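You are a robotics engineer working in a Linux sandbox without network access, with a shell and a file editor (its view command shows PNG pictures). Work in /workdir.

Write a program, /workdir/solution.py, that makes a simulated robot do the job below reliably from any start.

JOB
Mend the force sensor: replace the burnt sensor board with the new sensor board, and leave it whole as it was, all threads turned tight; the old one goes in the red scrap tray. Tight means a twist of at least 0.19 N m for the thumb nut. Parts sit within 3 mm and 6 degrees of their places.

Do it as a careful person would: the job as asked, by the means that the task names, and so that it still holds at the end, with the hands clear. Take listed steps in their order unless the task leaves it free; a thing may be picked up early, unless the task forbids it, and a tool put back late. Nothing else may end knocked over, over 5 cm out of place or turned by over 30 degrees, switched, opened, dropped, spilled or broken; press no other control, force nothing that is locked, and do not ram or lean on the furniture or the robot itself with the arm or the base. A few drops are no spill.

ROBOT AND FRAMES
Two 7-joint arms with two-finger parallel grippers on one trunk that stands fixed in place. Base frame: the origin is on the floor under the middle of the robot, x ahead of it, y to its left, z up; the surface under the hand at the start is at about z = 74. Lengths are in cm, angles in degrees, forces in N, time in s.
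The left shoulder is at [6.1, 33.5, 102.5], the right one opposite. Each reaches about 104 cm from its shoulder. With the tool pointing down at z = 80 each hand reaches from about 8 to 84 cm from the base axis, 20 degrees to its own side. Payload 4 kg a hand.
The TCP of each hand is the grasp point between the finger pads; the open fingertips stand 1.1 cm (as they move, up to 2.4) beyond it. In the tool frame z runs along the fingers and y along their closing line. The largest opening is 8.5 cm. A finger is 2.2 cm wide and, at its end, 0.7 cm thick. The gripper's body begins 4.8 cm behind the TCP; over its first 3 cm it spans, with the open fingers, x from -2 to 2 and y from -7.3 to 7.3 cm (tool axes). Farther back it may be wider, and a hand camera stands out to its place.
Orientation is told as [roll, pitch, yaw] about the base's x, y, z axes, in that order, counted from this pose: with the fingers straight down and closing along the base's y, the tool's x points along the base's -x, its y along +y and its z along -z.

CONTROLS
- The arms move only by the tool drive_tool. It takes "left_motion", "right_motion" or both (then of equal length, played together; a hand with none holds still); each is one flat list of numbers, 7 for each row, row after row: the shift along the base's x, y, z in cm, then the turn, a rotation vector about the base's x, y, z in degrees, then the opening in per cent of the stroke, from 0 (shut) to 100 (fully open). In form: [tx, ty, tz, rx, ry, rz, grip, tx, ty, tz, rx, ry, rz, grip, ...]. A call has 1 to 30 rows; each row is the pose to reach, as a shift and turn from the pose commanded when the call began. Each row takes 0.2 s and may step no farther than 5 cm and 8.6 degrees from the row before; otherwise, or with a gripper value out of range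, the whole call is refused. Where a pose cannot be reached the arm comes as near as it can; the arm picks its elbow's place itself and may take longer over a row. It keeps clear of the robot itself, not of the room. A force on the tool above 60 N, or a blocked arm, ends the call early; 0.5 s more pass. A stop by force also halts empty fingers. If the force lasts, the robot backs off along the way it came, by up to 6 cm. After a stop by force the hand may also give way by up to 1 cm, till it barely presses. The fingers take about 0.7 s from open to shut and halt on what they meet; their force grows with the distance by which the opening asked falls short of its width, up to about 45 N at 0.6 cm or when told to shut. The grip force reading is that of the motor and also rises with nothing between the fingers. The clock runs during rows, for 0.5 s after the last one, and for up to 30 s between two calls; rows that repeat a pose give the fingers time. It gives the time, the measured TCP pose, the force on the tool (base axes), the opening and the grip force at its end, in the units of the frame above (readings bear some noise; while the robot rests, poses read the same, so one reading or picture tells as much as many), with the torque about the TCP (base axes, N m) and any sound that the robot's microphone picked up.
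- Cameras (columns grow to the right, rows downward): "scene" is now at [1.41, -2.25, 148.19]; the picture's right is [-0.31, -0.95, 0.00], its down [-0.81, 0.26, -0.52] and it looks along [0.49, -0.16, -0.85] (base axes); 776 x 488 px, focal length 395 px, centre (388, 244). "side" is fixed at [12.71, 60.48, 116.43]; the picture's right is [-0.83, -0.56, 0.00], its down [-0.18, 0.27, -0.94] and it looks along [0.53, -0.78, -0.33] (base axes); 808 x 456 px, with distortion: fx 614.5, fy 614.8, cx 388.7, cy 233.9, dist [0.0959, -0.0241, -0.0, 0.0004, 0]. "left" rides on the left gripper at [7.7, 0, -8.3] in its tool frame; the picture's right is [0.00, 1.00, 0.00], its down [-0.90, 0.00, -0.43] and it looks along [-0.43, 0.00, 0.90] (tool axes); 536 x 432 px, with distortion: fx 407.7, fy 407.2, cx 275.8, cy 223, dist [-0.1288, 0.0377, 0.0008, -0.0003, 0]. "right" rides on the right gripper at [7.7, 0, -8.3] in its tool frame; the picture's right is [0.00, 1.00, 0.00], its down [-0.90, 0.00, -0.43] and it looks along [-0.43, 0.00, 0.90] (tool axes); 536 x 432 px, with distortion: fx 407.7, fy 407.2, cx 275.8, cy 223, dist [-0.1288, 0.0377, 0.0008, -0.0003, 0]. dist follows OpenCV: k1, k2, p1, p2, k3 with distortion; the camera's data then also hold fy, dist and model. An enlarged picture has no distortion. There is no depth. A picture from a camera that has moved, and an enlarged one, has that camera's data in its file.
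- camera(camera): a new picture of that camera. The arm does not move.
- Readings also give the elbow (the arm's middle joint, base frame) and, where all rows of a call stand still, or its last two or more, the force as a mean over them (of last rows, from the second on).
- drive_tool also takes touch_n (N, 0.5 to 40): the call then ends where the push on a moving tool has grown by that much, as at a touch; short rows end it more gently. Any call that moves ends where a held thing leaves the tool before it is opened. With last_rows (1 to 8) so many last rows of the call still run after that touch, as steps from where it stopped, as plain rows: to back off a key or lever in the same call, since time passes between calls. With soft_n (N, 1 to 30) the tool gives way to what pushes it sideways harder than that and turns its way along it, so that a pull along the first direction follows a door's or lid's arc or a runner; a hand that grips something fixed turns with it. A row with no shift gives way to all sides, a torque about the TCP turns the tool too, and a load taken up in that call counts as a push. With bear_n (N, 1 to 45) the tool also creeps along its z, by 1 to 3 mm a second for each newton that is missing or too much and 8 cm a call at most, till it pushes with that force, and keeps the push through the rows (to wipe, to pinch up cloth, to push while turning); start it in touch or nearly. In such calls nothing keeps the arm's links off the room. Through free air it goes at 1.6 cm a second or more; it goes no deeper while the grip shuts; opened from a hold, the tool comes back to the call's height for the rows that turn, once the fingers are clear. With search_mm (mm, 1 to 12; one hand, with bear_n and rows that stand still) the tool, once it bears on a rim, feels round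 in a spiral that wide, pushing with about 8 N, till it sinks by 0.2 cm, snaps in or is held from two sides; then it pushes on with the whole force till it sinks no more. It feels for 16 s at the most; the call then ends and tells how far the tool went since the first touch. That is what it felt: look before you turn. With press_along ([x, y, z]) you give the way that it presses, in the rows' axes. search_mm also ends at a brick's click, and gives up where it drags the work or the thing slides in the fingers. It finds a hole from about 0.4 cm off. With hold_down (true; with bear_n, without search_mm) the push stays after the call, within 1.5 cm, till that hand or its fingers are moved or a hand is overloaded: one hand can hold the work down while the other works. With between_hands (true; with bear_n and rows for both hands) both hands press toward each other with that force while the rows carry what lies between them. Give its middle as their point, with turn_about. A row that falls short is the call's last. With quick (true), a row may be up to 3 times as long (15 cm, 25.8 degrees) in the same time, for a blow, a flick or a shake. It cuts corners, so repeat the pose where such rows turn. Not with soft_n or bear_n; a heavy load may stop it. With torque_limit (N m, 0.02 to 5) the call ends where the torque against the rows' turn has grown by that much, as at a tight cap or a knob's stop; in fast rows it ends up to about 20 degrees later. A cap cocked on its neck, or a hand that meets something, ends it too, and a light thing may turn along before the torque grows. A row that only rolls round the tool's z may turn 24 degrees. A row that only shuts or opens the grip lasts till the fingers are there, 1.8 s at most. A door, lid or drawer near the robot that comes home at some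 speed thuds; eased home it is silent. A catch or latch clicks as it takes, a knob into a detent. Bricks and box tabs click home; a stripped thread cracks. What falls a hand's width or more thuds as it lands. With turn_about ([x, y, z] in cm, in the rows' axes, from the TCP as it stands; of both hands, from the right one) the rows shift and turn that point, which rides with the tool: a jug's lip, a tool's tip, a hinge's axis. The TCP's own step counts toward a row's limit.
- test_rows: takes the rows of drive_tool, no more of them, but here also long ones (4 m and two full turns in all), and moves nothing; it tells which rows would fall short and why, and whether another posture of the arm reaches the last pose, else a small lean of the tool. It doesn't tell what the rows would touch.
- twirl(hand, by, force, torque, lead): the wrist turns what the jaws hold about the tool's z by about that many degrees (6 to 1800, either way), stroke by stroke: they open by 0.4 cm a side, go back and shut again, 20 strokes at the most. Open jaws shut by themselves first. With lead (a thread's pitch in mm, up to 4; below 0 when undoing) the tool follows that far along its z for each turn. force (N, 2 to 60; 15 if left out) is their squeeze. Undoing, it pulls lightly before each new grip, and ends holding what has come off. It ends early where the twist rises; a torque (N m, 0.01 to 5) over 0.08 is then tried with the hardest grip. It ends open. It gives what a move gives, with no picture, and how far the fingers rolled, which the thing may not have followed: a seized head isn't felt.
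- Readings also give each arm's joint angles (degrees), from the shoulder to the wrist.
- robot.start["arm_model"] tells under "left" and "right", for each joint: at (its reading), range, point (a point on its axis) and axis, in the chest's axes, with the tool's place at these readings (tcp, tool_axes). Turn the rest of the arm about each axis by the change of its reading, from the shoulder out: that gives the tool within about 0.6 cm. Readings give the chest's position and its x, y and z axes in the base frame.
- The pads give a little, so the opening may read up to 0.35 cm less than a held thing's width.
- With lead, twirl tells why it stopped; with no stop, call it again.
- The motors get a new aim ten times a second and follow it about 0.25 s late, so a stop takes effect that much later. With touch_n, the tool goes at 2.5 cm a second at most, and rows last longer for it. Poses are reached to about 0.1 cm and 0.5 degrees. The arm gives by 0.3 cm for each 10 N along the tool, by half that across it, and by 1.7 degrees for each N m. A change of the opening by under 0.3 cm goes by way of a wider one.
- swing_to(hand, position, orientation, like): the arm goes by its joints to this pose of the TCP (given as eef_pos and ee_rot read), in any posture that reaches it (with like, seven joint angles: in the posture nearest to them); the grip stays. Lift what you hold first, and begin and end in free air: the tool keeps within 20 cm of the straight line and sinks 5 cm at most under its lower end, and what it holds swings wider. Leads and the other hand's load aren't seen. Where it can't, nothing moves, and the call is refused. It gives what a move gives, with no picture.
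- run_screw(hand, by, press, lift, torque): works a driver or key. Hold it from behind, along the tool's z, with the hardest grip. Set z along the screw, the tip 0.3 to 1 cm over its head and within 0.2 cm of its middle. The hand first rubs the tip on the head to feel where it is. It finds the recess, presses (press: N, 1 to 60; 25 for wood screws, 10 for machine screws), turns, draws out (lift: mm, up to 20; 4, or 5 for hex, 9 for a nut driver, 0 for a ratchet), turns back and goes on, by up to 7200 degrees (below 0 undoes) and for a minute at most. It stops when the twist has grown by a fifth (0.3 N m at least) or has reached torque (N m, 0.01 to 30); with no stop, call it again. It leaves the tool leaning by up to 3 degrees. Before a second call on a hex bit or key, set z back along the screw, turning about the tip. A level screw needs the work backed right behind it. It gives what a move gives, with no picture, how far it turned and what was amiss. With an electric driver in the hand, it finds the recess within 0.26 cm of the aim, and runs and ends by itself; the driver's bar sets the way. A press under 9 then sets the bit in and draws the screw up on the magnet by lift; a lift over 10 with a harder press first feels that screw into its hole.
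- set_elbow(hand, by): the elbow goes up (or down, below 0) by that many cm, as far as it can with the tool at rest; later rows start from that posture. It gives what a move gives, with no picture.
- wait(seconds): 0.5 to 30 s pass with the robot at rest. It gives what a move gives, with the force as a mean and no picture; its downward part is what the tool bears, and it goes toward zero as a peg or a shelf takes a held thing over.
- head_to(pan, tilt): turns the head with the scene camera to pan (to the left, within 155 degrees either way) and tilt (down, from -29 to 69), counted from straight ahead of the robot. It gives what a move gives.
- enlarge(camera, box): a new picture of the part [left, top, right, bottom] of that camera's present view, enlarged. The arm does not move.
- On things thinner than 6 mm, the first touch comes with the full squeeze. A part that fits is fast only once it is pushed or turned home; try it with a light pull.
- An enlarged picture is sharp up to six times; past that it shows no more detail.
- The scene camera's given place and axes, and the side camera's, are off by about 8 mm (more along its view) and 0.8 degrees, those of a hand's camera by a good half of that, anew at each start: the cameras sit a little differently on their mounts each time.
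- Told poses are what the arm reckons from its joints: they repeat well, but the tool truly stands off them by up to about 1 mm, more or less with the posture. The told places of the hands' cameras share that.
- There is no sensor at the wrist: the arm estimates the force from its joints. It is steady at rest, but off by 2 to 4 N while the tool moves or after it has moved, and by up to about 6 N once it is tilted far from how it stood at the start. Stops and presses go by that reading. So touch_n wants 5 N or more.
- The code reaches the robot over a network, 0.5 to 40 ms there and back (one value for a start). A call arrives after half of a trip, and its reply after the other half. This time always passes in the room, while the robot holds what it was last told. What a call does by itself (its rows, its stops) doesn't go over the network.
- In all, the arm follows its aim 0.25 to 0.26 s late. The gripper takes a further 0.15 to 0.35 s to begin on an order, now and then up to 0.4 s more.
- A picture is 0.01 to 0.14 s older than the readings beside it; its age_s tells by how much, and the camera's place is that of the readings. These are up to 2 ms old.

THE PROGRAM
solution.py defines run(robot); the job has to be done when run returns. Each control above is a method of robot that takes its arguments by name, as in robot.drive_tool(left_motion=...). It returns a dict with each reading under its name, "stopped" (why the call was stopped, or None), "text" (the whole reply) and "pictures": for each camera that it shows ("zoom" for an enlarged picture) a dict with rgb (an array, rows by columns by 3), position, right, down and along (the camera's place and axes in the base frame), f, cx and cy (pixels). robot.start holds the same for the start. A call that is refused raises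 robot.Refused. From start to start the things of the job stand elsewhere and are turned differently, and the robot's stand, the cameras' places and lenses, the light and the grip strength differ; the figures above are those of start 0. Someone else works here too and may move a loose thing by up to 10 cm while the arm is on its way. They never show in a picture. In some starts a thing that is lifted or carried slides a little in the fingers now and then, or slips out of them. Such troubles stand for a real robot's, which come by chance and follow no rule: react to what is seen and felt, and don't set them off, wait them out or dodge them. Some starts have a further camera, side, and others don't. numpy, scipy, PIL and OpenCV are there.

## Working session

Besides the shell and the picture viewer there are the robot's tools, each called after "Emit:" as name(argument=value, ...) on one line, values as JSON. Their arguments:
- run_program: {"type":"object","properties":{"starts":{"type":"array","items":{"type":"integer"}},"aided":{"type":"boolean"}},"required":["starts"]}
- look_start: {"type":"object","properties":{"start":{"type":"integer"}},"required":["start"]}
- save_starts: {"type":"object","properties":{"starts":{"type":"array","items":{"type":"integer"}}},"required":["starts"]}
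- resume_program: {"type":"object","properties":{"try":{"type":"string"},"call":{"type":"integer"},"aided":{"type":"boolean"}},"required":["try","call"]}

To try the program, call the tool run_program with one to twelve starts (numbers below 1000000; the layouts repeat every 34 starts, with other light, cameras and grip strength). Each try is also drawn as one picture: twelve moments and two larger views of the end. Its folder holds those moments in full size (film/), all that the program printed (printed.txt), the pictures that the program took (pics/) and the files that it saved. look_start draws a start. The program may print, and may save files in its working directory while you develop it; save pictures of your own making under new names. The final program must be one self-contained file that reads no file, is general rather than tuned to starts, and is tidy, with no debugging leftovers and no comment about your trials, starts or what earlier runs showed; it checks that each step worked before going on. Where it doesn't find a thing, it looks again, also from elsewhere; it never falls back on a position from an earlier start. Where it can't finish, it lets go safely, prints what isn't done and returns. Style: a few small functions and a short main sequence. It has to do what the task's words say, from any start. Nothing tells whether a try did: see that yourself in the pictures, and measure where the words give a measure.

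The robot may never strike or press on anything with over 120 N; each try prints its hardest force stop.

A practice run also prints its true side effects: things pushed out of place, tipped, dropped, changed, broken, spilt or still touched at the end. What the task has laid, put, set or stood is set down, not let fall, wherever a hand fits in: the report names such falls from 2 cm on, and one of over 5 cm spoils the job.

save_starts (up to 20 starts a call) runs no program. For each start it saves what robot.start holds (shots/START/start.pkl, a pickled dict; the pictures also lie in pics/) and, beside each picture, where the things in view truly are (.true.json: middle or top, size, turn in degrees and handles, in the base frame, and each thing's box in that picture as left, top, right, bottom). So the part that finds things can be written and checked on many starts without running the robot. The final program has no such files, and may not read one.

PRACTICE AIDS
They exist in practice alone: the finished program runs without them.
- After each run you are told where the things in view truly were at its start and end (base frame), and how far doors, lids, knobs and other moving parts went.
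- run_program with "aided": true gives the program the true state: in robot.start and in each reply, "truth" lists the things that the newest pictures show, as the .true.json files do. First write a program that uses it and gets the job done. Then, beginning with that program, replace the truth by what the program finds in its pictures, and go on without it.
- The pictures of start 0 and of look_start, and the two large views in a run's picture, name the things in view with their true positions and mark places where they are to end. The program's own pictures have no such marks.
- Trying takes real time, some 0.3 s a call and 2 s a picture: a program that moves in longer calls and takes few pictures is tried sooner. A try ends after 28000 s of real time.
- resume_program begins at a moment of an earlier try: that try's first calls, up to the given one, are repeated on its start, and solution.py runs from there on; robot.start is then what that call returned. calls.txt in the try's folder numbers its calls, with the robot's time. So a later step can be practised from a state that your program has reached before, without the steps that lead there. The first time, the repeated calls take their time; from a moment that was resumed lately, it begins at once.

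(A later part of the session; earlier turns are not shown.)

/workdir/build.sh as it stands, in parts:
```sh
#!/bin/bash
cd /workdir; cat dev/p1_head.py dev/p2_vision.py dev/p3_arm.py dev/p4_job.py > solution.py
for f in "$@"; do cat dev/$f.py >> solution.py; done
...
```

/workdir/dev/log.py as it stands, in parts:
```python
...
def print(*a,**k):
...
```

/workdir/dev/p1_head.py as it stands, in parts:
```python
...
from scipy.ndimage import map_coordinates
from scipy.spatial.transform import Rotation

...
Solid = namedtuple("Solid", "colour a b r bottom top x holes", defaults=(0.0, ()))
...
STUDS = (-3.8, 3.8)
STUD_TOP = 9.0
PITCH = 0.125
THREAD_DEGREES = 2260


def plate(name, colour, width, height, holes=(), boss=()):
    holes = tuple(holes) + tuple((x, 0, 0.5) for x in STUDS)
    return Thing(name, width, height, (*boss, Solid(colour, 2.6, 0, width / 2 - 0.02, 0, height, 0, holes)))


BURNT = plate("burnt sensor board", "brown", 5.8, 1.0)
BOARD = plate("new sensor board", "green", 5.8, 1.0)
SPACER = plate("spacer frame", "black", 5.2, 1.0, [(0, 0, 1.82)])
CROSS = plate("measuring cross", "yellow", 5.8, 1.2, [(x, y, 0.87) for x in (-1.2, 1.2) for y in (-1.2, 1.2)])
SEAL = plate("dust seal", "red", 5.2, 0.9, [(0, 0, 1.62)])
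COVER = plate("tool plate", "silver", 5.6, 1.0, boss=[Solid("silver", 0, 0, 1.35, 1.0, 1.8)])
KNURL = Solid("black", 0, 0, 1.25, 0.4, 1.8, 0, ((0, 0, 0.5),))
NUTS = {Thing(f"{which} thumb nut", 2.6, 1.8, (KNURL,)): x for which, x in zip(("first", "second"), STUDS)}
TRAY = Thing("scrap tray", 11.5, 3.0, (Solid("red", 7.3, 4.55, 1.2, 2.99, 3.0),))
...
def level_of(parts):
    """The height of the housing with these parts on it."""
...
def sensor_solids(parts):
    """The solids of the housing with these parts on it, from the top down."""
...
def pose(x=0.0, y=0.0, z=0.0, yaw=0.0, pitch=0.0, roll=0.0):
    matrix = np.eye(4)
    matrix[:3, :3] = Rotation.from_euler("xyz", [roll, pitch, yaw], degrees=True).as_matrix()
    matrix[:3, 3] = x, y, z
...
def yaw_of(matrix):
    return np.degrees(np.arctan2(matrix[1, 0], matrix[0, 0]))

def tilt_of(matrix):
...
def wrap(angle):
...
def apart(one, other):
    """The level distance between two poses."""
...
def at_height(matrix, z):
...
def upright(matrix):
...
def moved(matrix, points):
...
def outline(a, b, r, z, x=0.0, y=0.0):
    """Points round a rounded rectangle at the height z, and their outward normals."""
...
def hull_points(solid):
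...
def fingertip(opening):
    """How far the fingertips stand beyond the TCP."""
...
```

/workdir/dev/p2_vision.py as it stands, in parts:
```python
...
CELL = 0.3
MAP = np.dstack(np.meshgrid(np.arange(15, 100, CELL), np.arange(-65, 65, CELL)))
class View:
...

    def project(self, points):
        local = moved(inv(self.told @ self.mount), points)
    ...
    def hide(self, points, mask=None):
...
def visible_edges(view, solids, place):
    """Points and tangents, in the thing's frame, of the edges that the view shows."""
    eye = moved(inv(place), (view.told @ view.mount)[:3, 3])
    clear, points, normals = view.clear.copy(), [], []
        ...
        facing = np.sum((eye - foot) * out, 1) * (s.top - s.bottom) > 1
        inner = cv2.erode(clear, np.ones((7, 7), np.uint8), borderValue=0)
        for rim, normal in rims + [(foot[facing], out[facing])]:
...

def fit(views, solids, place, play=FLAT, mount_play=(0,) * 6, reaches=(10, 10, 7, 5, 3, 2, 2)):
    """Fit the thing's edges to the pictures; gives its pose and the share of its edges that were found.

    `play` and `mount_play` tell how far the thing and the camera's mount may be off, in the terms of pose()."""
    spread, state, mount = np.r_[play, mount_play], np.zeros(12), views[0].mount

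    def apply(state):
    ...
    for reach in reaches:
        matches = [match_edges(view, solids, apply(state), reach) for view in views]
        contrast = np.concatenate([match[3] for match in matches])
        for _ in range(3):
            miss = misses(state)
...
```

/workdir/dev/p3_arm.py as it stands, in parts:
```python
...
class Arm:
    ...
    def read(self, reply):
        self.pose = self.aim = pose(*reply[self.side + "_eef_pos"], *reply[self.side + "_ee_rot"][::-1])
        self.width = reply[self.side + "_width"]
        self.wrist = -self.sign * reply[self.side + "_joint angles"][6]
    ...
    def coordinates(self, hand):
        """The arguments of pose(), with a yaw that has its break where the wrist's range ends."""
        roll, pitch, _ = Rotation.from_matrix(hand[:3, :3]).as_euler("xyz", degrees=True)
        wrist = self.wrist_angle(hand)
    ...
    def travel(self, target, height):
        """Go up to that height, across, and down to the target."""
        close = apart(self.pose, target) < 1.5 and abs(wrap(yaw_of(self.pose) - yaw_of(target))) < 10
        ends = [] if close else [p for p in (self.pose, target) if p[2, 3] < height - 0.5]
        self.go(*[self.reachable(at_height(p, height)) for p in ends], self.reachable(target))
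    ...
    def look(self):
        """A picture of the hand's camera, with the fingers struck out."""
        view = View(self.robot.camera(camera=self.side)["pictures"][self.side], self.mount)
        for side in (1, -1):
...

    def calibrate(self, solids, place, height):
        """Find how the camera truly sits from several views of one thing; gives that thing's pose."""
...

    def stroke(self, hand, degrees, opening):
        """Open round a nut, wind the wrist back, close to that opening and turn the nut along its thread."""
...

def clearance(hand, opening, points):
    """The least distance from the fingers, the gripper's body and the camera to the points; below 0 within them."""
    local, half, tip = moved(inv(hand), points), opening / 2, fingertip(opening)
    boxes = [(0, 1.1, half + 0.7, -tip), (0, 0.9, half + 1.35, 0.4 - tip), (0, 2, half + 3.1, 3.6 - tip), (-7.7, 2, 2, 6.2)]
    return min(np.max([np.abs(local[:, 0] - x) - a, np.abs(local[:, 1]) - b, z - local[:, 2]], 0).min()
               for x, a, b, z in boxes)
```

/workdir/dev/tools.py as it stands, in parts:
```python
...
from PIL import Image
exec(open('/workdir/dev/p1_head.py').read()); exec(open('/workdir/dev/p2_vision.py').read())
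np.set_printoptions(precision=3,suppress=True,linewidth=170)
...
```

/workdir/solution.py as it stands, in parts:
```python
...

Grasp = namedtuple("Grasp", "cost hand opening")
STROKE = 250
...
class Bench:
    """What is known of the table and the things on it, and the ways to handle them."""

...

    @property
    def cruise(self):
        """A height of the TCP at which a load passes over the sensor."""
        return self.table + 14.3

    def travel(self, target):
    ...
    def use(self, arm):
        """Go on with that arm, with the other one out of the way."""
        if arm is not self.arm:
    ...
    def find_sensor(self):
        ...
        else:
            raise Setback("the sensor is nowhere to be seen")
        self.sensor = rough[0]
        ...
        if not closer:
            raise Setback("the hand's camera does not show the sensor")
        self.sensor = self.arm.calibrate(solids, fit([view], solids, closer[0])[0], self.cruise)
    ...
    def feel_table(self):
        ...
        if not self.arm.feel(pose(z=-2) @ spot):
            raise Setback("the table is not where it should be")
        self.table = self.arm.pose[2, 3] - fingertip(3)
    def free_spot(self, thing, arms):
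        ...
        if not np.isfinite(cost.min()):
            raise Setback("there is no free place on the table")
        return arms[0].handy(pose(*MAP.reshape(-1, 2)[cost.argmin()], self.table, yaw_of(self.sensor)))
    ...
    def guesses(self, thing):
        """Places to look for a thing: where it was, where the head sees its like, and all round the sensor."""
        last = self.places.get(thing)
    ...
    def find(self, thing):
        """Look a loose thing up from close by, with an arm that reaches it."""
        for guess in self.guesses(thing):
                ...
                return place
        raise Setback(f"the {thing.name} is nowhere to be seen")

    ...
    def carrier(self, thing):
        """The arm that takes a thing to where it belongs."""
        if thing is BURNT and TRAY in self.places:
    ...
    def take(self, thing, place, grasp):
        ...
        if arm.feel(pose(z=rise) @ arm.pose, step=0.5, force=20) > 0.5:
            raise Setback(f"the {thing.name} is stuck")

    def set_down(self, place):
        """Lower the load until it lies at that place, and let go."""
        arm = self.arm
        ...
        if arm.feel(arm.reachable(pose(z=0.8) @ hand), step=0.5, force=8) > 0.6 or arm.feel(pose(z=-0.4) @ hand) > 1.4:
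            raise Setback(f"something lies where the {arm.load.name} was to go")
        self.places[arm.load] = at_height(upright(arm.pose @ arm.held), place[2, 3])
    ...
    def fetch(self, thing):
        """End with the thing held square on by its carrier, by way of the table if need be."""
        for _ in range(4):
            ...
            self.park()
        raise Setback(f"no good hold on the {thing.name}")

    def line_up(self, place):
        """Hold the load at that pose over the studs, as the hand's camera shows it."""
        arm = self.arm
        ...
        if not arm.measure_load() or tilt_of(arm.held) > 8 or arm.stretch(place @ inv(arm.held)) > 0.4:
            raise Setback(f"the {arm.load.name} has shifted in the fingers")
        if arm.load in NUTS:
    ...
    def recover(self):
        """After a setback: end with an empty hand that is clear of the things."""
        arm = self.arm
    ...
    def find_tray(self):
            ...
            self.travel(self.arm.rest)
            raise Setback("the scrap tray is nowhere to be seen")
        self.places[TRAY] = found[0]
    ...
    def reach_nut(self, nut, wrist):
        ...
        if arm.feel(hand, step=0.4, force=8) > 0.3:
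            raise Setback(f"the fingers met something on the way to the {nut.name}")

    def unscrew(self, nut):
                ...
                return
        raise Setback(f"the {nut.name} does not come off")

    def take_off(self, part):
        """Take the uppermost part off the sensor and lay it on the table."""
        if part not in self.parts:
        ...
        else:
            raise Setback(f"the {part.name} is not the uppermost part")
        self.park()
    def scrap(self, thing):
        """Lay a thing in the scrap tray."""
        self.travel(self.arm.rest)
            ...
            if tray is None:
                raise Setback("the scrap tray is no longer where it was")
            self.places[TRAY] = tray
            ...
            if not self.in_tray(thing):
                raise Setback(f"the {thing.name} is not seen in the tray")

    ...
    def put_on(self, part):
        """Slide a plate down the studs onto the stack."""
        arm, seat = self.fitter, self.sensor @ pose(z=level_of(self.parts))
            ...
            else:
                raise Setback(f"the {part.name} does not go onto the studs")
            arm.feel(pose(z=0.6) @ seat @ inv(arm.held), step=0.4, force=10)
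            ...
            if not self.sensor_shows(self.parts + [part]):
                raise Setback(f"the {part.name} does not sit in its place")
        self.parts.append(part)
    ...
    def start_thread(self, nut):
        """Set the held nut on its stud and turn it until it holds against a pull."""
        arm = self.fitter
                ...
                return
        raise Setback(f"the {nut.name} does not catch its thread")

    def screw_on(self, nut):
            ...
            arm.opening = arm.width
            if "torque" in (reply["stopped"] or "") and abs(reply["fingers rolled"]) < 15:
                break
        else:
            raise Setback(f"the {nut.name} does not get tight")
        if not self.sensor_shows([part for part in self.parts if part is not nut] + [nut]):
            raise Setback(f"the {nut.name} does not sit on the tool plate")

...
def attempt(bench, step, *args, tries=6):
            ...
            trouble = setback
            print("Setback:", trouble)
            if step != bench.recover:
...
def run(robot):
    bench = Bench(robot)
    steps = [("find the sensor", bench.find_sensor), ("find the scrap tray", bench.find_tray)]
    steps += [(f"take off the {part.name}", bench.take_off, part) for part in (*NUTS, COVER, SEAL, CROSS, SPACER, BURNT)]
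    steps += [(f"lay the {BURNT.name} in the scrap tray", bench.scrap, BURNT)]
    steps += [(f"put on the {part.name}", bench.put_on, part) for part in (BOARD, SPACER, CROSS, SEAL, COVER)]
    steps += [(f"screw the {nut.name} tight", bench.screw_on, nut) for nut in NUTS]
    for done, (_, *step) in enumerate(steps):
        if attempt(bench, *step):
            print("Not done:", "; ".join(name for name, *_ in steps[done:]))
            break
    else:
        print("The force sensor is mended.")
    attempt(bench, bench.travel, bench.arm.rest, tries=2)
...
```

View /workdir/v/a.png

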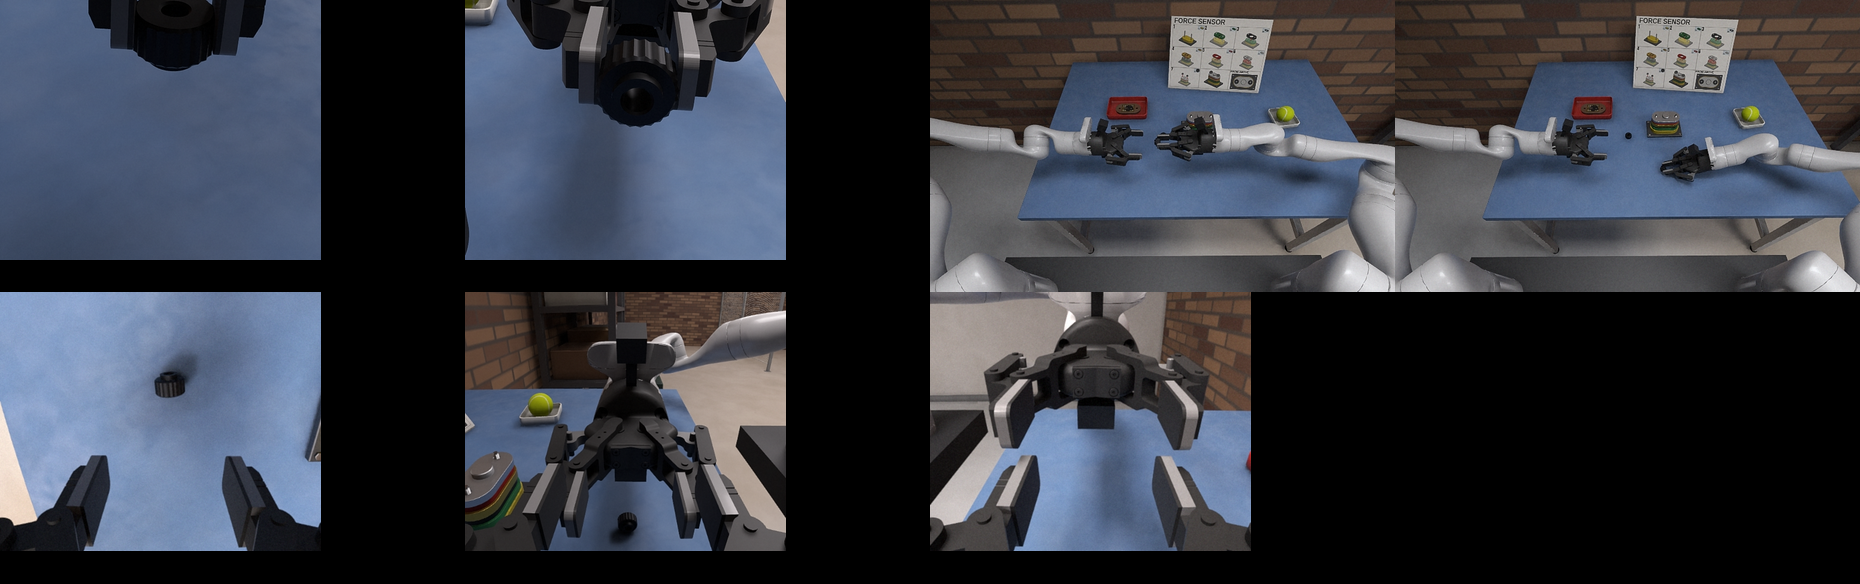

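```bash
cd /workdir && cp -r dev dev_v1 && python3 -c "import scipy;print(scipy.__version__)" && python3 - <<'E'
def edit(p,*pairs):
    s=open(p).read()
    for a,b in pairs:
        assert s.count(a)==1,(p,a,s.count(a))
        s=s.replace(a,b)
    open(p,'w').write(s)
open('ed.py','w').write('''def edit(p,*pairs):
    p='/workdir/dev/'+p; s=open(p).read()
    for a,b in pairs:
        assert s.count(a)==1,(p,a,s.count(a))
        s=s.replace(a,b)
    open(p,'w').write(s)
def swap(p,start,end,new):
    p='/workdir/dev/'+p; s=open(p).read(); i=s.index(start); j=s.index(end,i+1) if end else len(s)
    open(p,'w').write(s[:i]+new+s[j:])
''')
E
python3 - <<'E'
import sys; sys.path.insert(0,'/workdir')
from ed import *
edit('p1_head.py',
('''def plate(name, colour, width, height, holes=(), boss=()):''','''def plate(name, colour, width, height, holes=(), on_top=()):'''),
('(*boss, Solid','(*on_top, Solid'),
('boss=[Solid','on_top=[Solid'),
('"green", 5.8, 1.0)','"green", 5.8, 1.0, on_top=[Solid("black", 0.62, 0.62, 0.05, 1.0, 1.0)])'),
('KNURL = Solid("black", 0, 0, 1.25, 0.4, 1.8, 0, ((0, 0, 0.5),))','KNURL = Solid("black", 0, 0, 1.25, 0.4, 1.8)'),
('Rotation.from_euler("xyz", [roll, pitch, yaw], degrees=True)','Rotation.from_euler("yxz", [pitch, roll, yaw], degrees=True)'),
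('np.arctan2(matrix[1, 0], matrix[0, 0])','np.arctan2(-matrix[0, 1], matrix[1, 1])'),
('from scipy.spatial','from scipy.optimize import differential_evolution\nfrom scipy.spatial'),
)
edit('p2_vision.py',
('''    def project(self, points):''','''    @property
    def eye(self):
        return (self.told @ self.mount)[:3, 3]

    def project(self, points):'''),
('(view.told @ view.mount)[:3, 3])','view.eye)'),
('''        inner = cv2.erode''','''        if s.colour == "black" and not s.a:
            rims = [(rims[0][0][~facing], out[~facing])]
        inner = cv2.erode'''),
('reaches=(10, 10, 7, 5, 3, 2, 2)):','reaches=(10, 10, 7, 5, 3, 2, 2), seeds=()):'),
('''in the terms of pose()."""
    spread''','''in the terms of pose().
    `seeds` are poses at which each picture by itself seems to show the thing."""
    spread'''),
('''        matches = [match_edges(view, solids, apply(state), reach) for view in views]
        contrast = np.concatenate([match[3] for match in matches])
''','''        matches = ([match_edges(view, solids, seed, 3) for view, seed in zip(views, seeds)]
                   or [match_edges(view, solids, apply(state), reach) for view in views])
        contrast, seeds = np.concatenate([match[3] for match in matches]), ()
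'''),
)
s=open('/workdir/dev/p2_vision.py').read()
s+='''def likeness(view, colour, solids, place):
    """For each pixel, from -1 to 1, how much it speaks for a thing of that colour among these solids."""
    regions = np.ones(view.clear.shape, np.uint8)
    gain = plain = (2 * view.colours[colour] - 1) * view.clear
    for solid in solids[::-1]:
        region = regions.copy()
        view.hide(moved(place, hull_points(solid)), region)
        alike = solid.colour == colour or colour in ("black", "silver") and solid.r < 1
        gain = np.where(region, gain, plain.clip(-0.3, 0.1 if alike else 1))
    return gain


def search_pose(views, gains, solid, bounds):
    """The pose of the solid's middle, however it lies, whose silhouettes gather most of the gains; None if none fits."""
    sums, half = [np.cumsum(gain, axis=1) - gain / 2 for gain in gains], (solid.top - solid.bottom) / 2

    def gather(states, grow=0.0):
        turns = Rotation.from_euler("yxz", states[[4, 5, 3]].T, degrees=True).as_matrix()
        middles, total, area = states[:3].T[:, None], 0, 0
        rims = [(1, outline(solid.a, solid.b, solid.r + grow, 0))]
        rims += [(-1, outline(0, 0, r, 0, x, y)) for x, y, r in solid.holes if r > 1]
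        for (view, summed), (sign, (points, normals)) in product(zip(views, sums), rims):
            eye = (view.eye - middles) @ turns
            ends = -sign * half * np.sign(np.sum((eye - points) * normals, 2) * eye[..., 2])
            pixels = view.project((points + ends[..., None] * (0, 0, 1)) @ turns.transpose(0, 2, 1) + middles)
            pixels = pixels.clip(0, np.array(summed.shape[::-1]) - 1)
            steps = (np.roll(pixels[..., 1], 1, 1) - np.roll(pixels[..., 1], -1, 1)) / 2
            steps *= sign * np.sign(np.sum(pixels[..., 0] * steps, 1, keepdims=True))
            total, area = total + np.sum(sample(summed, pixels) * steps, 1), area + np.sum(pixels[..., 0] * steps, 1)
        return total, area

    best = differential_evolution(lambda states: -gather(states)[0], bounds, popsize=50, maxiter=60, tol=1e-3,
                                  seed=0, polish=False, vectorized=True, updating="deferred").x
    (total, area), (wider, _) = gather(best[:, None]), gather(best[:, None], 0.6)
    return pose(*best) if total > 0.2 * area and total > wider and area > 1500 * solid.r ** 2 else None


'''
open('/workdir/dev/p2_vision.py','w').write(s)

edit('p3_arm.py',
('''        self.pose = self.aim = pose(*reply[self.side + "_eef_pos"], *reply[self.side + "_ee_rot"][::-1])
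''','''        roll, pitch, yaw = reply[self.side + "_ee_rot"]
        self.pose = self.aim = pose(*reply[self.side + "_eef_pos"], yaw, pitch) @ pose(roll=roll)
'''),
('roll, pitch, _ = Rotation.from_matrix(hand[:3, :3]).as_euler("xyz", degrees=True)','pitch, roll, _ = Rotation.from_matrix(hand[:3, :3]).as_euler("yxz", degrees=True)'),
('''        close = apart(self.pose, target) < 1.5 and abs(wrap(yaw_of(self.pose) - yaw_of(target))) < 10
''','''        close = apart(self.pose, target) < 1.5 and norm(self.pose[:3, :3] - target[:3, :3]) < 0.25
'''),
)
swap('p3_arm.py','    def calibrate(','    def stroke(','''    def survey(self, place, height):
        """Pictures of a place from several sides."""
        place, views, self.opening = self.handy(upright(place)), [], 8.5
        way = -np.copysign(1, self.wrist_angle(place))
        for turn, x, y, z in ((170, 1, 0, 0), (90, -1, 0, 4), (0, 1, 3.5, 0), (0, 1, -3.5, 0)):
            self.travel(at_height(place, height + z) @ pose(yaw=way * turn) @ pose(x, y), height)
            views.append(self.look())
        return views

    def calibrate(self, solids, marks, place, height):
        """Find how the camera truly sits from several views of one thing; gives that thing's pose."""
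        views = self.survey(place, height)
        seeds = [min(candidates(view, marks, place[2, 3], least=0.2), key=lambda p: apart(p, place), default=place)
                 for view in views]
        seeds = [fit([view], solids, pose(*seed[:3, 3], yaw_of(place)))[0] for view, seed in zip(views, seeds)]
        place, share = fit(views, solids, place, FLAT, MOUNT_ERROR, (60, 16, 10, 10, 7, 5, 3, 2, 2), seeds)
        if share < 0.65:
            raise Setback("the hand's pictures do not agree with each other")
        self.mount, self.calibrated = views[0].mount, True
        return place

    def measure_load(self):
        """See how the load lies between the fingers; tells whether it was made out."""
        view, best = self.look(), 0.45
        x, z = self.held[0, 3], self.held[2, 3]
        play = (0.05, 0.03, 0.5, 0, 0, 0) if self.load in NUTS else (1, 0.03, 0.5, 0.5, 10, 0.3)
        for pitch, along, down in product((0, -1, 1), (0, -1, 1), (0, 1)):
            guess = self.pose @ pose(x + 0.6 * along * play[0], 0, z - down * play[2], 0, pitch * play[4])
            place, share = fit([view], self.load.solids, guess, play)
            if share > best:
                best, self.held = share, inv(self.pose) @ place
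            if best > 0.65:
                break
        return best > 0.45

''')
swap('p3_arm.py','def clearance(',None,'''def clearance(hand, opening, points):
    """The least distance from the fingers, the gripper's body and the camera to the points; below 0 within them."""
    (x, y, z), half, tip = moved(inv(hand), points).T, opening / 2, fingertip(opening)
    boxes = [(0, 1.1, half + 0.35, 0.35, -tip), (0, 0.9, half + 0.7, 0.65, 0.4 - tip),
             (0, 2, 0, half + 3.1, 3.6 - tip), (-7.7, 2, 0, 2, 6.2)]
    return min(np.max([np.abs(x - box_x) - a, np.abs(np.abs(y) - box_y) - b, bottom - z], 0).min()
               for box_x, a, box_y, b, bottom in boxes)


''')
E
cat > dev/p4_job.py <<'E'
# ---------------------------------------------------------------- the bench

Grasp = namedtuple("Grasp", "cost hand opening")
HOPELESS = 40
STROKE = 250
TIGHT = 0.3


class Bench:
    """What is known of the table and the things on it, and the ways to handle them."""

    def __init__(self, robot):
        self.robot = robot
        self.arms = [Arm(robot, "right"), Arm(robot, "left")]
        self.arm = self.fitter = self.arms[0]
        self.table = 74.0
        self.sensor = None
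        self.parts = [BURNT, SPACER, CROSS, SEAL, COVER, *NUTS]
        self.places = {}
        self.head_mount = np.eye(4)
        self.wary = False  # After a setback the part in question may lie anyhow.

    @property
    def cruise(self):
        """A height of the TCP at which a load passes over the sensor."""
        return self.table + 14.3

    def travel(self, target):
        self.arm.travel(target, self.cruise)

    def use(self, arm):
        """Go on with that arm, with the other one out of the way."""
        if arm is not self.arm:
            self.travel(self.arm.rest)
            self.arm = arm

    def carrier(self, thing):
        """The arm that takes a thing to where it belongs."""
        return min(self.arms, key=lambda arm: arm.stretch(self.places[TRAY])) if thing is BURNT else self.fitter

    def arm_for(self, thing, place):
        return min(self.arms, key=lambda arm: self.plan_grasp(arm, thing, place).cost + 6 * (arm is not self.carrier(thing)))

    def sensor_bulk(self):
        """The sensor's solids, with the bare lengths of the studs."""
        studs = [Solid("silver", 0, 0, 0.45, z - 1, z, x) for x in STUDS for z in np.arange(STUD_TOP, level_of(self.parts), -1)]
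        return studs + sensor_solids(self.parts)

    # ------------------------------------------------------------ finding things

    def overview(self):
        view = View(self.robot.camera(camera="scene")["pictures"]["scene"], self.head_mount)
        view.keep_to_table()
        return view

    def hide_sensor(self, view):
        for solid in self.sensor_bulk():
            view.hide(moved(self.sensor, hull_points(solid)))
        return view

    def find_sensor(self):
        solids = sensor_solids(self.parts)
        marks = [*solids[:2], solids[3], solids[-1]]
        for arm in self.arms:
            arm.travel(arm.rest, self.cruise)
        for pan, tilt in ((0, 54), (25, 48), (-25, 48)):
            self.robot.head_to(pan=pan, tilt=tilt)
            overview = self.overview()
            rough = candidates(overview, marks, self.table, least=0.2)
            if rough:
                break
        else:
            raise Setback("the sensor is nowhere to be seen")
        self.sensor = rough[0]
        self.arm = self.fitter = min(self.arms, key=lambda arm: arm.stretch(self.sensor))
        self.feel_table()
        self.arm.opening = 8.5
        self.travel(at_height(self.arm.handy(self.sensor), self.cruise + 5))
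        view = self.arm.look()
        closer = candidates(view, marks, self.table, least=0.2)
        if not closer:
            raise Setback("the hand's camera does not show the sensor")
        self.sensor = self.arm.calibrate(solids, marks, fit([view], solids, self.arm.handy(closer[0]))[0], self.cruise)
        seen, true = (moved(inv(overview.told @ self.head_mount), moved(p, (0, 0, 7))) for p in (rough[0], self.sensor))
        aim = np.eye(4)
        aim[:3, :3] = Rotation.from_rotvec(np.cross(seen, true) / norm(seen) / norm(true)).as_matrix()
        self.head_mount = self.head_mount @ aim

    def find_tray(self):
        self.travel(self.arm.rest)
        found = candidates(self.hide_sensor(self.overview()), TRAY.solids, self.table)
        if not found:
            raise Setback("the scrap tray is nowhere to be seen")
        self.places[TRAY] = found[0]

    def feel_table(self):
        spot = self.free_spot(next(iter(NUTS)), [self.arm], self.sensor) @ pose(z=fingertip(3))
        self.arm.opening = 3
        self.travel(pose(z=2) @ spot)
        if not self.arm.feel(pose(z=-2) @ spot):
            raise Setback("the table is not where it should be")
        self.table = self.arm.pose[2, 3] - fingertip(3)

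    def free_spot(self, thing, arms, near):
        """A bare place on the table that these arms reach, beside or in front of `near`."""
        bare = cv2.medianBlur((self.overview().from_above("table", self.table) > 0.5).astype(np.uint8), 3)
        room = cv2.distanceTransform(bare, cv2.DIST_L2, 5) * CELL
        good = (norm(MAP - self.sensor[:2, 3], axis=2) > 15) & (MAP[..., 0] > 34) & (MAP[..., 0] < near[0, 3] + 1)
        for arm in arms:
            good &= np.abs(norm(MAP - arm.shoulder[:2], axis=2) - 52) < 16
        for other, place in self.places.items():
            if other is not thing:
                room = np.minimum(room, norm(MAP - place[:2, 3], axis=2) - other.width / 2)
        lack = np.maximum((6 if thing in NUTS else 8.5) - room, 0)
        cost = np.where(good & (lack < 2), norm(MAP - near[:2, 3], axis=2) + 20 * lack, np.inf)
        if not np.isfinite(cost.min()):
            raise Setback("there is no free place on the table")
        return arms[0].handy(pose(*MAP.reshape(-1, 2)[cost.argmin()], self.table, yaw_of(self.sensor)))

    def recognise(self, view, thing, near, rise=0.0):
        """The pose of a thing that lies level on the table in a picture of the hand's camera, or None."""
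        face = thing.solids[-1]
        self.hide_sensor(view)
        for other, place in self.places.items():
            if other is not thing and other in NUTS:
                view.hide(moved(place, hull_points(KNURL)))
        for guess in candidates(view, [face], self.table + rise, near, least=0.15 if thing in (TRAY, BURNT) else 0.3):
            place, share = fit([view], thing.solids, guess)
            if share > 0.5 and colour_share(view, face, place) > 0.6:
                return pose(*place[:3, 3], yaw_of(guess)) if thing in NUTS else place
        return None

    def guesses(self, thing):
        """Places to look for a thing: where it was, where the head sees its like, and all round the sensor."""
        last = self.places.get(thing)
        if last is not None:
            yield at_height(upright(last), self.table)
        self.travel(self.arm.rest)
        view = self.hide_sensor(self.overview())
        for other, place in self.places.items():
            if other is not thing and other.solids[-1].colour == thing.solids[-1].colour:
                view.hide(moved(place, hull_points(other.solids[-1])))
        for guess in candidates(view, thing.solids[-1:], self.table, last, least=0.15):
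            if guess[0, 3] < self.sensor[0, 3] + 16:
                yield guess
        for x, y in ((3, 0), (4, -18), (4, 18), (-14, 12), (-14, -12)):
            yield pose(x, y) @ self.sensor

    def find(self, thing):
        """Look a loose thing up from close by, with an arm that reaches it."""
        for guess in self.guesses(thing):
            self.use(self.arm_for(thing, guess))
            self.arm.opening = 8.5
            self.travel(at_height(upright(self.plan_grasp(self.arm, thing, guess).hand), self.cruise))
            place = self.recognise(self.arm.look(), thing, guess)
            if place is not None:
                if not self.arm.calibrated:
                    place = self.arm.calibrate(thing.solids, thing.solids[-1:], place, self.cruise)
                self.places[thing] = place
                return place
        raise Setback(f"the {thing.name} is nowhere to be seen")

    def make_out(self, views, thing, near):
        """How a thing lies in these pictures: the pose that it would have right way up, and by how many
        quarter turns it is tipped over from that; or None."""
        body, gains = thing.solids[-1], []
        for view in views:
            view.keep_to_table()
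            for other, place in self.places.items():
                if other is not thing and (other, thing) != (TRAY, BURNT):
                    view.hide(moved(place, hull_points(other.solids[-1])))
            gains.append(likeness(view, body.colour, self.sensor_bulk(), self.sensor))
        bounds = [*(near[:2, 3:] + (-11, 11)), (self.table, self.table + 12), (-100, 100), (-100, 100)]
        middle = search_pose(views, gains, body, bounds + [(0, 0) if thing in NUTS else (-90, 90)])
        if middle is None:
            return None
        down = pose(z=-(body.bottom + body.top) / 2)
        if thing in NUTS and tilt_of(middle) > 45:
            collars = [moved(middle, outline(0, 0, 0.5, z)[0]) for z in (-0.95, 0.95)]
            below, above = (sum(sample(gain, view.project(c)).sum() for view, gain in zip(views, gains)) for c in collars)
            x, y = middle[:2, 2] * np.sign(above - below)
            return pose(*middle[:3, 3], np.degrees(np.arctan2(y, x))) @ down, 1
        if thing in NUTS:
            place = fit(views, [body], upright(middle) @ down, (0.3, 0.3, 0.3, 0, 0, 0), reaches=(5, 3, 2, 2))[0]
            return place, 2 * (place[2, 3] < self.table - 0.2)
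        if tilt_of(middle) > 45:
            return middle @ down, 0
        place = fit(views, [body], middle @ down, (0.3, 0.3, 0.3, 3, 3, 3), reaches=(7, 5, 3, 2, 2))[0]
        blank = len(thing.solids) > 1 and fit(views, thing.solids[:1], place, (0.05,) * 3 + (0,) * 3, reaches=(3, 2))[1] < 0.4
        return place, 2 * blank

    def find_fallen(self, thing):
        for guess in self.guesses(thing):
            self.use(self.arm if self.arm.calibrated and self.arm.stretch(guess) < 0 else
                     min(self.arms, key=lambda arm: arm.stretch(guess) + 15 * (not arm.calibrated)))
            views = self.arm.survey(pose(*guess[:3, 3], yaw_of(self.sensor)), self.cruise + 3)
            found = self.make_out(views, thing, guess)
            if found:
                self.places[thing] = found[0]
                return found
        raise Setback(f"the {thing.name} is nowhere to be seen")

    def sensor_shows(self, parts):
        """Look whether the last of these parts sits in its place on the others, and whether the sensor has moved."""
        part = parts[-1]
        seat = pose(NUTS.get(part, 0), 0, level_of(parts[:-1]))
        self.use(self.fitter)
        self.travel(at_height(self.sensor @ seat, self.cruise) @ pose(1))
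        view = self.arm.look()
        there = colour_share(view, part.solids[-1], self.sensor @ seat) > 0.5
        sensor, share = fit([view], sensor_solids(parts if there else parts[:-1]), self.sensor)
        if share > 0.75:
            self.sensor = sensor
        place, share = fit([view], part.solids, self.sensor @ seat, (0.3, 0.3, 0, 3, 0, 0), reaches=(7, 5, 3, 2, 2))
        return there and share > 0.5 and apart(place, self.sensor @ seat) < 0.25

    def in_tray(self, thing):
        """Look whether a thing lies on the tray's floor."""
        self.use(self.carrier(thing))
        self.travel(at_height(self.arm.handy(self.places[TRAY]), self.cruise))
        view = self.arm.look()
        tray, place = self.recognise(view, TRAY, self.places[TRAY]), self.recognise(view, thing, self.places[TRAY], TRAY_FLOOR)
        if tray is None or place is None:
            return False
        self.places[TRAY], self.places[thing] = tray, place
        return bool(np.all(np.abs(moved(inv(tray) @ place, hull_points(thing.solids[-1]))[:, :2]) < (8.3, 5.5)))

    # ------------------------------------------------------------ picking up and setting down

    def plan_grasp(self, arm, thing, place, turns=None):
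        """The plainest grasp that is within reach and clear of the other things; `turns` gives a cost for each turn."""
        obstacles = np.vstack([moved(self.sensor, hull_points(solid)) for solid in self.sensor_bulk()]
                              + [moved(at, hull_points(other.solids[-1])) for other, at in self.places.items()
                                 if other is not thing])
        turns = turns or dict.fromkeys(range(0, 360, 30 if thing in NUTS else 180), 0)
        shifts = np.array([0, -1, 1]) * (0.4 if thing in NUTS else 1.2)
        best = Grasp(np.inf, None, None)
        for roll, pitch, gap, shift in product((0, -3, 3), (0, -8, 8, -16, 16), (0.6, 0.35), shifts):
            for turn, cost in turns.items():
                grasp = square_grasp(thing, place @ pose(yaw=turn) @ pose(shift), pitch, roll)
                hand, opening, wrist = grasp.hand, thing.width + 2 * gap, arm.wrist_angle(grasp.hand)
                cost += (3 * abs(shift) + 0.3 * abs(pitch) + 2 * abs(roll) + 0.6 - gap
                         + abs(wrist - arm.wrist) / 600 + abs(wrist) / 400 + max(abs(wrist) - 135, 0)
                         + 20 * max(arm.stretch(pose(z=3) @ hand), 0)
                         + HOPELESS * (clearance(hand, opening, obstacles) < 0.2))
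                if cost < best.cost:
                    best = Grasp(cost, hand, opening)
            if best.cost < 1:
                break
        return best

    def pick(self, thing):
        """Find a thing that lies on the table and lift it; tells whether that worked."""
        place = self.find(thing)
        if self.arm_for(thing, place) is not self.arm:
            place = self.find(thing)
        arm = self.arm
        grasp = self.plan_grasp(arm, thing, place)
        for _ in range(3):
            if grasp.cost > HOPELESS:
                break
            arm.opening = grasp.opening
            self.travel(pose(z=3) @ grasp.hand)
            place = self.recognise(arm.look(), thing, place)
            if place is None:
                place = self.find(thing)
            self.places[thing], before, grasp = place, grasp, self.plan_grasp(self.arm, thing, place)
            if arm is self.arm and norm(before.hand - grasp.hand) < 0.6:
                break
            arm = self.arm
        return self.take(thing, place, grasp)

    def take(self, thing, place, grasp):
        """Grip a thing and draw it straight up; tells whether the fingers got round it."""
        arm, on_studs = self.arm, apart(place, self.sensor) < 9 and place[2, 3] > self.table + 2
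        if grasp.cost > HOPELESS:
            return False
        arm.opening = grasp.opening
        self.travel(grasp.hand @ pose(z=2))
        if arm.feel(grasp.hand, step=0.3, force=8) > 0.25:
            return False
        arm.grip(thing, place)
        if thing in NUTS and on_studs and not arm.pulls_free():
            arm.release()
            self.fitted(thing)
            raise Setback(f"the {thing.name} is on its thread")
        if thing in self.parts:
            self.parts.remove(thing)
        lowest = moved(place, hull_points(thing.solids[-1]))[:, 2].min()
        rise = max(self.table + STUD_TOP + 0.8 - lowest, 1) if on_studs else 3
        if arm.feel(pose(z=rise) @ arm.aim, step=0.5, force=20) > 0.5:
            raise Setback(f"the {thing.name} is stuck")
        return True

    def set_down(self, place):
        """Lower the load until it lies at that place, and let go."""
        arm = self.arm
        hand = arm.reachable(arm.handy(place) @ pose(yaw=yaw_of(arm.held)) @ inv(arm.held))
        self.travel(pose(z=3.5) @ hand)
        if arm.feel(arm.reachable(pose(z=0.8) @ hand), step=0.5, force=8) > 0.6 or arm.feel(pose(z=-0.4) @ hand) > 1.4:
            raise Setback(f"something lies where the {arm.load.name} was to go")
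        self.places[arm.load] = at_height(upright(arm.pose @ arm.held), place[2, 3])
        arm.release()
        arm.go(arm.reachable(pose(z=3.5) @ arm.aim))

    def park(self):
        """Put the load on a free place of the table, on the way to where it belongs."""
        thing = self.arm.load
        near = pose(self.sensor[0, 3], (self.sensor + self.places[TRAY])[1, 3] / 2) if thing is BURNT else self.sensor
        self.set_down(self.free_spot(thing, [self.arm, self.carrier(thing)], near))

    def fetch(self, thing):
        """End with the thing held square on by its carrier, by way of the table if need be."""
        for _ in range(6):
            if self.wary:
                self.set_right(thing)
            if not self.pick(thing):
                self.drag_clear(thing)
            elif self.arm is self.carrier(thing) and tilt_of(self.arm.held) < 2 and abs(self.arm.held[0, 3]) < 0.3:
                return
            else:
                self.park()
        raise Setback(f"no good hold on the {thing.name}")

    def line_up(self, place):
        """Hold the load at that pose over the studs, as the hand's camera shows it."""
        arm = self.arm
        self.travel(place @ pose(z=0.5 - arm.held[2, 3]))
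        if not arm.measure_load() or tilt_of(arm.held) > 8 or arm.stretch(place @ inv(arm.held)) > 0.4:
            raise Setback(f"the {arm.load.name} has shifted in the fingers")
        arm.go(place @ inv(arm.held), step=0.3)

    # ------------------------------------------------------------ making good a mishap

    def recover(self):
        """After a setback: end with an empty hand that is clear of the things."""
        reply = self.robot.wait(seconds=1)
        for arm in sorted(self.arms, key=lambda arm: bool(arm.load)):
            arm.read(reply)
            if arm.load:
                place = self.places[arm.load] = arm.pose @ arm.held
                if arm.width < arm.load.width - 0.6:
                    arm.load = None
                elif place[2, 3] < self.table + STUD_TOP - 0.7 and apart(place, self.sensor) < 8:
                    arm.release()
            elif 1 < arm.width and arm.opening < arm.width - 0.2:
                arm.release()
            if tilt_of(arm.pose) > 80 and not arm.load:
                arm.go(arm.pose @ pose(z=8), arm.rest)
            elif arm.pose[2, 3] < self.cruise - 0.5:
                arm.go(arm.reachable(at_height(arm.pose, self.cruise)), step=2)
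            if arm.load:
                self.use(arm)
                self.park()

    def set_right(self, thing):
        """Bring a thing that may have fallen to lie level on the table, right way up."""
        for _ in range(8):
            place, tipped = self.find_fallen(thing)
            tilt, lowest = tilt_of(place), moved(place, hull_points(thing.solids[-1]))[:, 2].min() - self.table
            if tilt < 5 and place[2, 3] < self.table + 0.55 and not tipped:
                self.wary = False
                return
            leaning = tilt > 45 or tilt > 5 and lowest < 1.5
            turns = {0: 0, 180: 15} if tipped == 1 else None
            if leaning or not self.take(thing, place, self.plan_grasp(self.arm, thing, place, turns)):
                self.drag_clear(thing)
            elif tipped and thing in NUTS:
                self.tip_over()
            elif tipped and tilt_of(self.arm.held) < 4:
                self.turn_over()
            else:
                self.park()
        raise Setback(f"the {thing.name} does not come to lie right")

    def drag_clear(self, thing):
        """Put the fingertips on a thing that they cannot get round, and draw it into the open."""
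        arm, place = self.arm, self.places[thing]
        x, y, _ = moved(inv(self.sensor), place[:3, 3])
        way = self.sensor[:2, :2] @ (x - np.clip(x, -4, 4), y)
        if norm(way) > 9.5:
            way = place[:2, 2] if tilt_of(place) > 5 else (self.free_spot(thing, [arm], pose(-6) @ place) - place)[:2, 3]
        shift, arm.opening = pose(*4 * way / norm(way)), thing.width - 1.8
        tip = pose(*moved(place, (0, 0, thing.height))[:2], self.table + 0.5, np.degrees(np.arctan2(way[1], way[0])), 12)
        hand = arm.reachable(arm.handy(tip) @ pose(z=fingertip(arm.opening)))
        self.travel(at_height(hand, self.cruise))
        arm.feel(hand, step=0.5)
        arm.go(arm.reachable(shift @ arm.aim), step=0.3, bear_n=5)
        arm.go(arm.reachable(at_height(arm.aim, self.cruise)))
        self.places[thing] = shift @ place
        self.wary |= thing in NUTS

    def open_spot(self, thing):
        """A free place with room for a hand that lies on its side."""
        return self.free_spot(thing, self.arms, pose(min(46, self.sensor[0, 3] - 14)))

    def tip_over(self):
        """Set the held nut down with the hand leaning so far that it comes to lie a quarter turn on."""
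        arm, spot = self.arm, self.open_spot(self.arm.load)
        arm.held = pose(*moved(arm.held, (0, 0, 1.1)), 0, -68) @ pose(z=-1.3)
        self.set_down(pose(*spot[:3, 3], yaw_of(arm.rest)))

    def turn_over(self):
        """Pass the held plate to the other hand, face to face, which lays it down the other way up."""
        giver, taker, thing = self.arm, self.arms[self.arm is self.arms[0]], self.arm.load
        spot = self.open_spot(thing)
        self.travel(pose(*spot[:2, 3], self.cruise, yaw_of(giver.rest), 90))
        x, _, z = moved(giver.held, (0, 0, thing.height / 2))
        place = giver.pose @ pose(x, 0, z, 180, 180) @ pose(z=-thing.height / 2)
        _, hand, taker.opening = square_grasp(thing, place @ pose(np.copysign(2.45, x) - x))
        taker.travel(hand @ pose(z=8), self.cruise)
        if taker.feel(hand, step=0.5, force=8) > 0.3:
            raise Setback("the hands did not meet")
        taker.grip(thing, place)
        giver.release()
        giver.go(giver.aim @ pose(z=8))
        self.use(taker)
        self.set_down(spot)

    # ------------------------------------------------------------ the steps of the job

    def fitted(self, part):
        self.parts.append(part)
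        del self.places[part]

    def reach_nut(self, nut, wrist):
        """Bring the fingers round a nut on its stud, with their tips above the tool plate's boss; gives that pose."""
        arm = self.fitter
        self.use(arm)
        hand = arm.with_wrist(self.sensor @ pose(NUTS[nut], 0, level_of(self.parts) + 1.05 + fingertip(nut.width)), wrist)
        arm.opening = 3.5
        self.travel(pose(z=2.5) @ hand)
        if arm.feel(hand, step=0.4, force=8) > 0.3:
            raise Setback(f"the fingers met something on the way to the {nut.name}")
        return hand

    def unscrew(self, nut):
        arm, hand = self.fitter, self.reach_nut(nut, -STROKE / 2)
        for _ in range(2 * THREAD_DEGREES // STROKE):
            arm.stroke(hand, STROKE + 10, 0)
            if arm.pulls_free():
                arm.load, arm.held = nut, pose(z=self.table + STUD_TOP - 0.1 - hand[2, 3])
                self.parts.remove(nut)
                return
        raise Setback(f"the {nut.name} does not come off")

    def take_off(self, part):
        """Take the uppermost part off the sensor and lay it on the table."""
        if part not in self.parts:
            return self.set_right(part)
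        if part in NUTS:
            self.sensor_shows([other for other in self.parts if other is not part] + [part])
            self.unscrew(part)
        else:
            if not self.sensor_shows(self.parts):
                raise Setback(f"the {part.name} is not the uppermost part")
            seat = self.sensor @ pose(z=level_of(self.parts[:-1]))
            if not self.take(part, seat, square_grasp(part, seat)):
                raise Setback(f"the fingers met something on the way to the {part.name}")
        self.park()

    def scrap(self, thing):
        """Lay a thing in the scrap tray."""
        self.find_tray()
        if apart(self.places[thing], self.places[TRAY]) < 15 and self.in_tray(thing):
            return
        self.fetch(thing)
        self.travel(at_height(self.arm.handy(self.places[TRAY]), self.cruise - 4))
        view = self.arm.look()
        view.hide(moved(self.arm.pose @ self.arm.held, hull_points(thing.solids[-1]._replace(r=3.2))))
        tray = self.recognise(view, TRAY, self.places[TRAY])
        if tray is None:
            raise Setback("the scrap tray is no longer where it was")
        self.places[TRAY] = tray
        self.set_down(tray @ pose(z=TRAY_FLOOR))
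        if not self.in_tray(thing):
            raise Setback(f"the {thing.name} is not seen in the tray")

    def put_on(self, part):
        """Slide a plate down the studs onto the stack."""
        if not (self.wary and self.sensor_shows(self.parts + [part])):
            self.fetch(part)
            arm, seat = self.arm, self.sensor @ pose(z=level_of(self.parts))
            for x, y in ((0, 0), (0, 0), (0.15, 0), (-0.15, 0), (0, 0.15), (0, -0.15)):
                self.line_up(self.sensor @ pose(x, y, STUD_TOP + 0.4))
                if arm.feel(self.sensor @ pose(x, y, STUD_TOP - 1.2) @ inv(arm.held), force=7) < 0.55:
                    break
            else:
                raise Setback(f"the {part.name} does not go onto the studs")
            arm.feel(pose(z=0.6) @ seat @ inv(arm.held), step=0.4, force=10)
            arm.feel(pose(z=-0.35) @ seat @ inv(arm.held))
            self.places[part] = seat
            arm.release()
            if not self.sensor_shows(self.parts + [part]):
                raise Setback(f"the {part.name} does not sit in its place")
        self.fitted(part)

    def start_thread(self, nut):
        """Set the held nut on its stud and turn it until it holds against a pull."""
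        arm = self.arm
        for x, y in ((0, 0), (0, 0), (0.12, 0), (-0.12, 0)):
            tip = arm.with_wrist(self.sensor @ pose(NUTS[nut], 0, STUD_TOP), STROKE / 2) @ pose(x, y)
            self.line_up(tip @ pose(z=0.4))
            arm.feel(tip @ pose(z=-0.5) @ inv(arm.held), step=0.1, force=5)
            axis = at_height(tip, (arm.pose @ arm.held)[2, 3])
            arm.drive([(axis @ pose(yaw=-STROKE * k / 30) @ inv(arm.held), 0) for k in range(30)], bear_n=5)
            if not arm.pulls_free():
                arm.release()
                return self.fitted(nut)
        raise Setback(f"the {nut.name} does not catch its thread")

    def screw_on(self, nut):
        arm = self.fitter
        if nut in self.parts:
            self.reach_nut(nut, 60)
        else:
            self.fetch(nut)
            self.start_thread(nut)
            hand = self.reach_nut(nut, arm.wrist_angle(arm.pose))
            for _ in range(THREAD_DEGREES // STROKE - 1):
                arm.stroke(hand, 10 - STROKE, 2.1)
            arm.set_opening(3.5)
            arm.roll(60 - arm.wrist)
        for _ in range(8):
            reply = arm.read(self.robot.twirl(hand=arm.side, by=720, lead=10 * PITCH, torque=TIGHT))
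            arm.opening = arm.width
            if "torque" in (reply["stopped"] or "") and abs(reply["fingers rolled"]) < 15:
                break
        else:
            raise Setback(f"the {nut.name} does not get tight")
        if not self.sensor_shows(self.parts):
            raise Setback(f"the {nut.name} does not sit on the tool plate")


def square_grasp(thing, place, pitch=0.0, roll=0.0):
    """The grasp across a thing's width, with the fingertips a little above its underside."""
    tip = (0.6 if thing in NUTS else 0.22) + 0.02 * abs(pitch) + 0.05 * abs(roll)
    return Grasp(0, place @ pose(0, 0, tip, 0, pitch, roll) @ pose(z=fingertip(thing.width)), thing.width + 1.2)


# ---------------------------------------------------------------- the job

def attempt(bench, step, *args, tries=10):
    """Do a step, beginning anew after a setback; tells whether it worked in the end."""
    for count in range(tries):
        try:
            bench.wary = count > 0
            if bench.wary:
                bench.recover()
            step(*args)
            return True
        except (Setback, bench.robot.Refused) as setback:
            print("Setback:", setback)
    return False


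def run(robot):
    bench = Bench(robot)
    steps = [("find the sensor", bench.find_sensor), ("find the scrap tray", bench.find_tray)]
    steps += [(f"take off the {part.name}", bench.take_off, part) for part in (*NUTS, COVER, SEAL, CROSS, SPACER, BURNT)]
    steps += [(f"lay the {BURNT.name} in the scrap tray", bench.scrap, BURNT)]
    steps += [(f"put on the {part.name}", bench.put_on, part) for part in (BOARD, SPACER, CROSS, SEAL, COVER)]
    steps += [(f"screw the {nut.name} tight", bench.screw_on, nut) for nut in NUTS]
    for done, (_, *step) in enumerate(steps):
        if not attempt(bench, *step):
            attempt(bench, bench.recover, tries=2)
            print("Not done:", "; ".join(name for name, *_ in steps[done:]))
            break
    else:
        print("The force sensor is mended.")
    attempt(bench, bench.travel, bench.arm.rest, tries=2)
E
sed -i 's/^THREAD_DEGREES = 2260/THREAD_DEGREES = 2260\nTRAY_FLOOR = 0.4/' dev/p1_head.py
cat >> dev/tools.py <<'E'
exec(open('/workdir/dev/p3_arm.py').read()); exec(open('/workdir/dev/p4_job.py').read())
def bench(sensor,parts,places=None,table=74.):
    b=Bench.__new__(Bench); b.sensor=sensor; b.parts=parts; b.places=places or {}; b.table=table; return b
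E
cat > /tmp/t.py <<'E'
exec(open('/workdir/dev/tools.py').read())
b=bench(pose(64.54,4.99,74,89.46),FULL)
vs=[shot('012_start19',c) for c in (81,83)]
t=time.time(); r=b.make_out(vs,BOARD,pose(67,14,74)); print(six(r[0]),r[1],time.time()-t)
ims=[draw(v,BOARD.solids,r[0],1) for v in vs]
b=bench(pose(64.44,-15.02,74,-89.94),FULL)
vs=[shot('012_start0',c) for c in (23,25)]
r=b.make_out(vs,BOARD,pose(60,-18,74)); print(six(r[0]),r[1],fit(vs,BOARD.solids[:1],r[0],(0.05,)*3+(0,)*3,reaches=(3,2))[1])
ims+=[draw(vs[1],BOARD.solids,r[0],1)]
for run,c in (('015_start3',401),('015_start3',341),('015_start2',391),('015_start2',329),('015_start2',409),('015_start0',338)):
    v=shot(run,c); p,s=fit([v],NUT.solids,v.hand@pose(0,0,-2.88),(0.05,0.03,.5,0,0,0)); print(six(inv(v.hand)@p)[:3],p[:3,3],s)
    if c in(401,391): ims.append(draw(v,NUT.solids,p,1))
for c in (314,316):
    v=shot('015_start19',c); p,s=fit([v],NUT.solids,pose(50.1,7.9,74)); print(p[:3,3],s)
ims.append(draw(v,NUT.solids,p,1))
vs=[shot('015_start14',c) for c in (194,196,198,200)]
for v in vs: print(six(v.mount)) if v is vs[0] else 0; v.mount=np.eye(4)
a=Arm.__new__(Arm); a.survey=lambda *x:vs; print(six(a.calibrate(BURNT.solids,BURNT.solids,pose(55.59,13.43,73.99,91.05),0)),six(a.mount))
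grid(ims,3)
E
python3 /tmp/t.py
```

```text
1.16.1Traceback (most recent call last):
  File "/tmp/t.py", line 4, in <module>
    t=time.time(); r=b.make_out(vs,BOARD,pose(67,14,74)); print(six(r[0]),r[1],time.time()-t)
                                                                    ~^^^
TypeError: 'NoneType' object is not subscriptable
```

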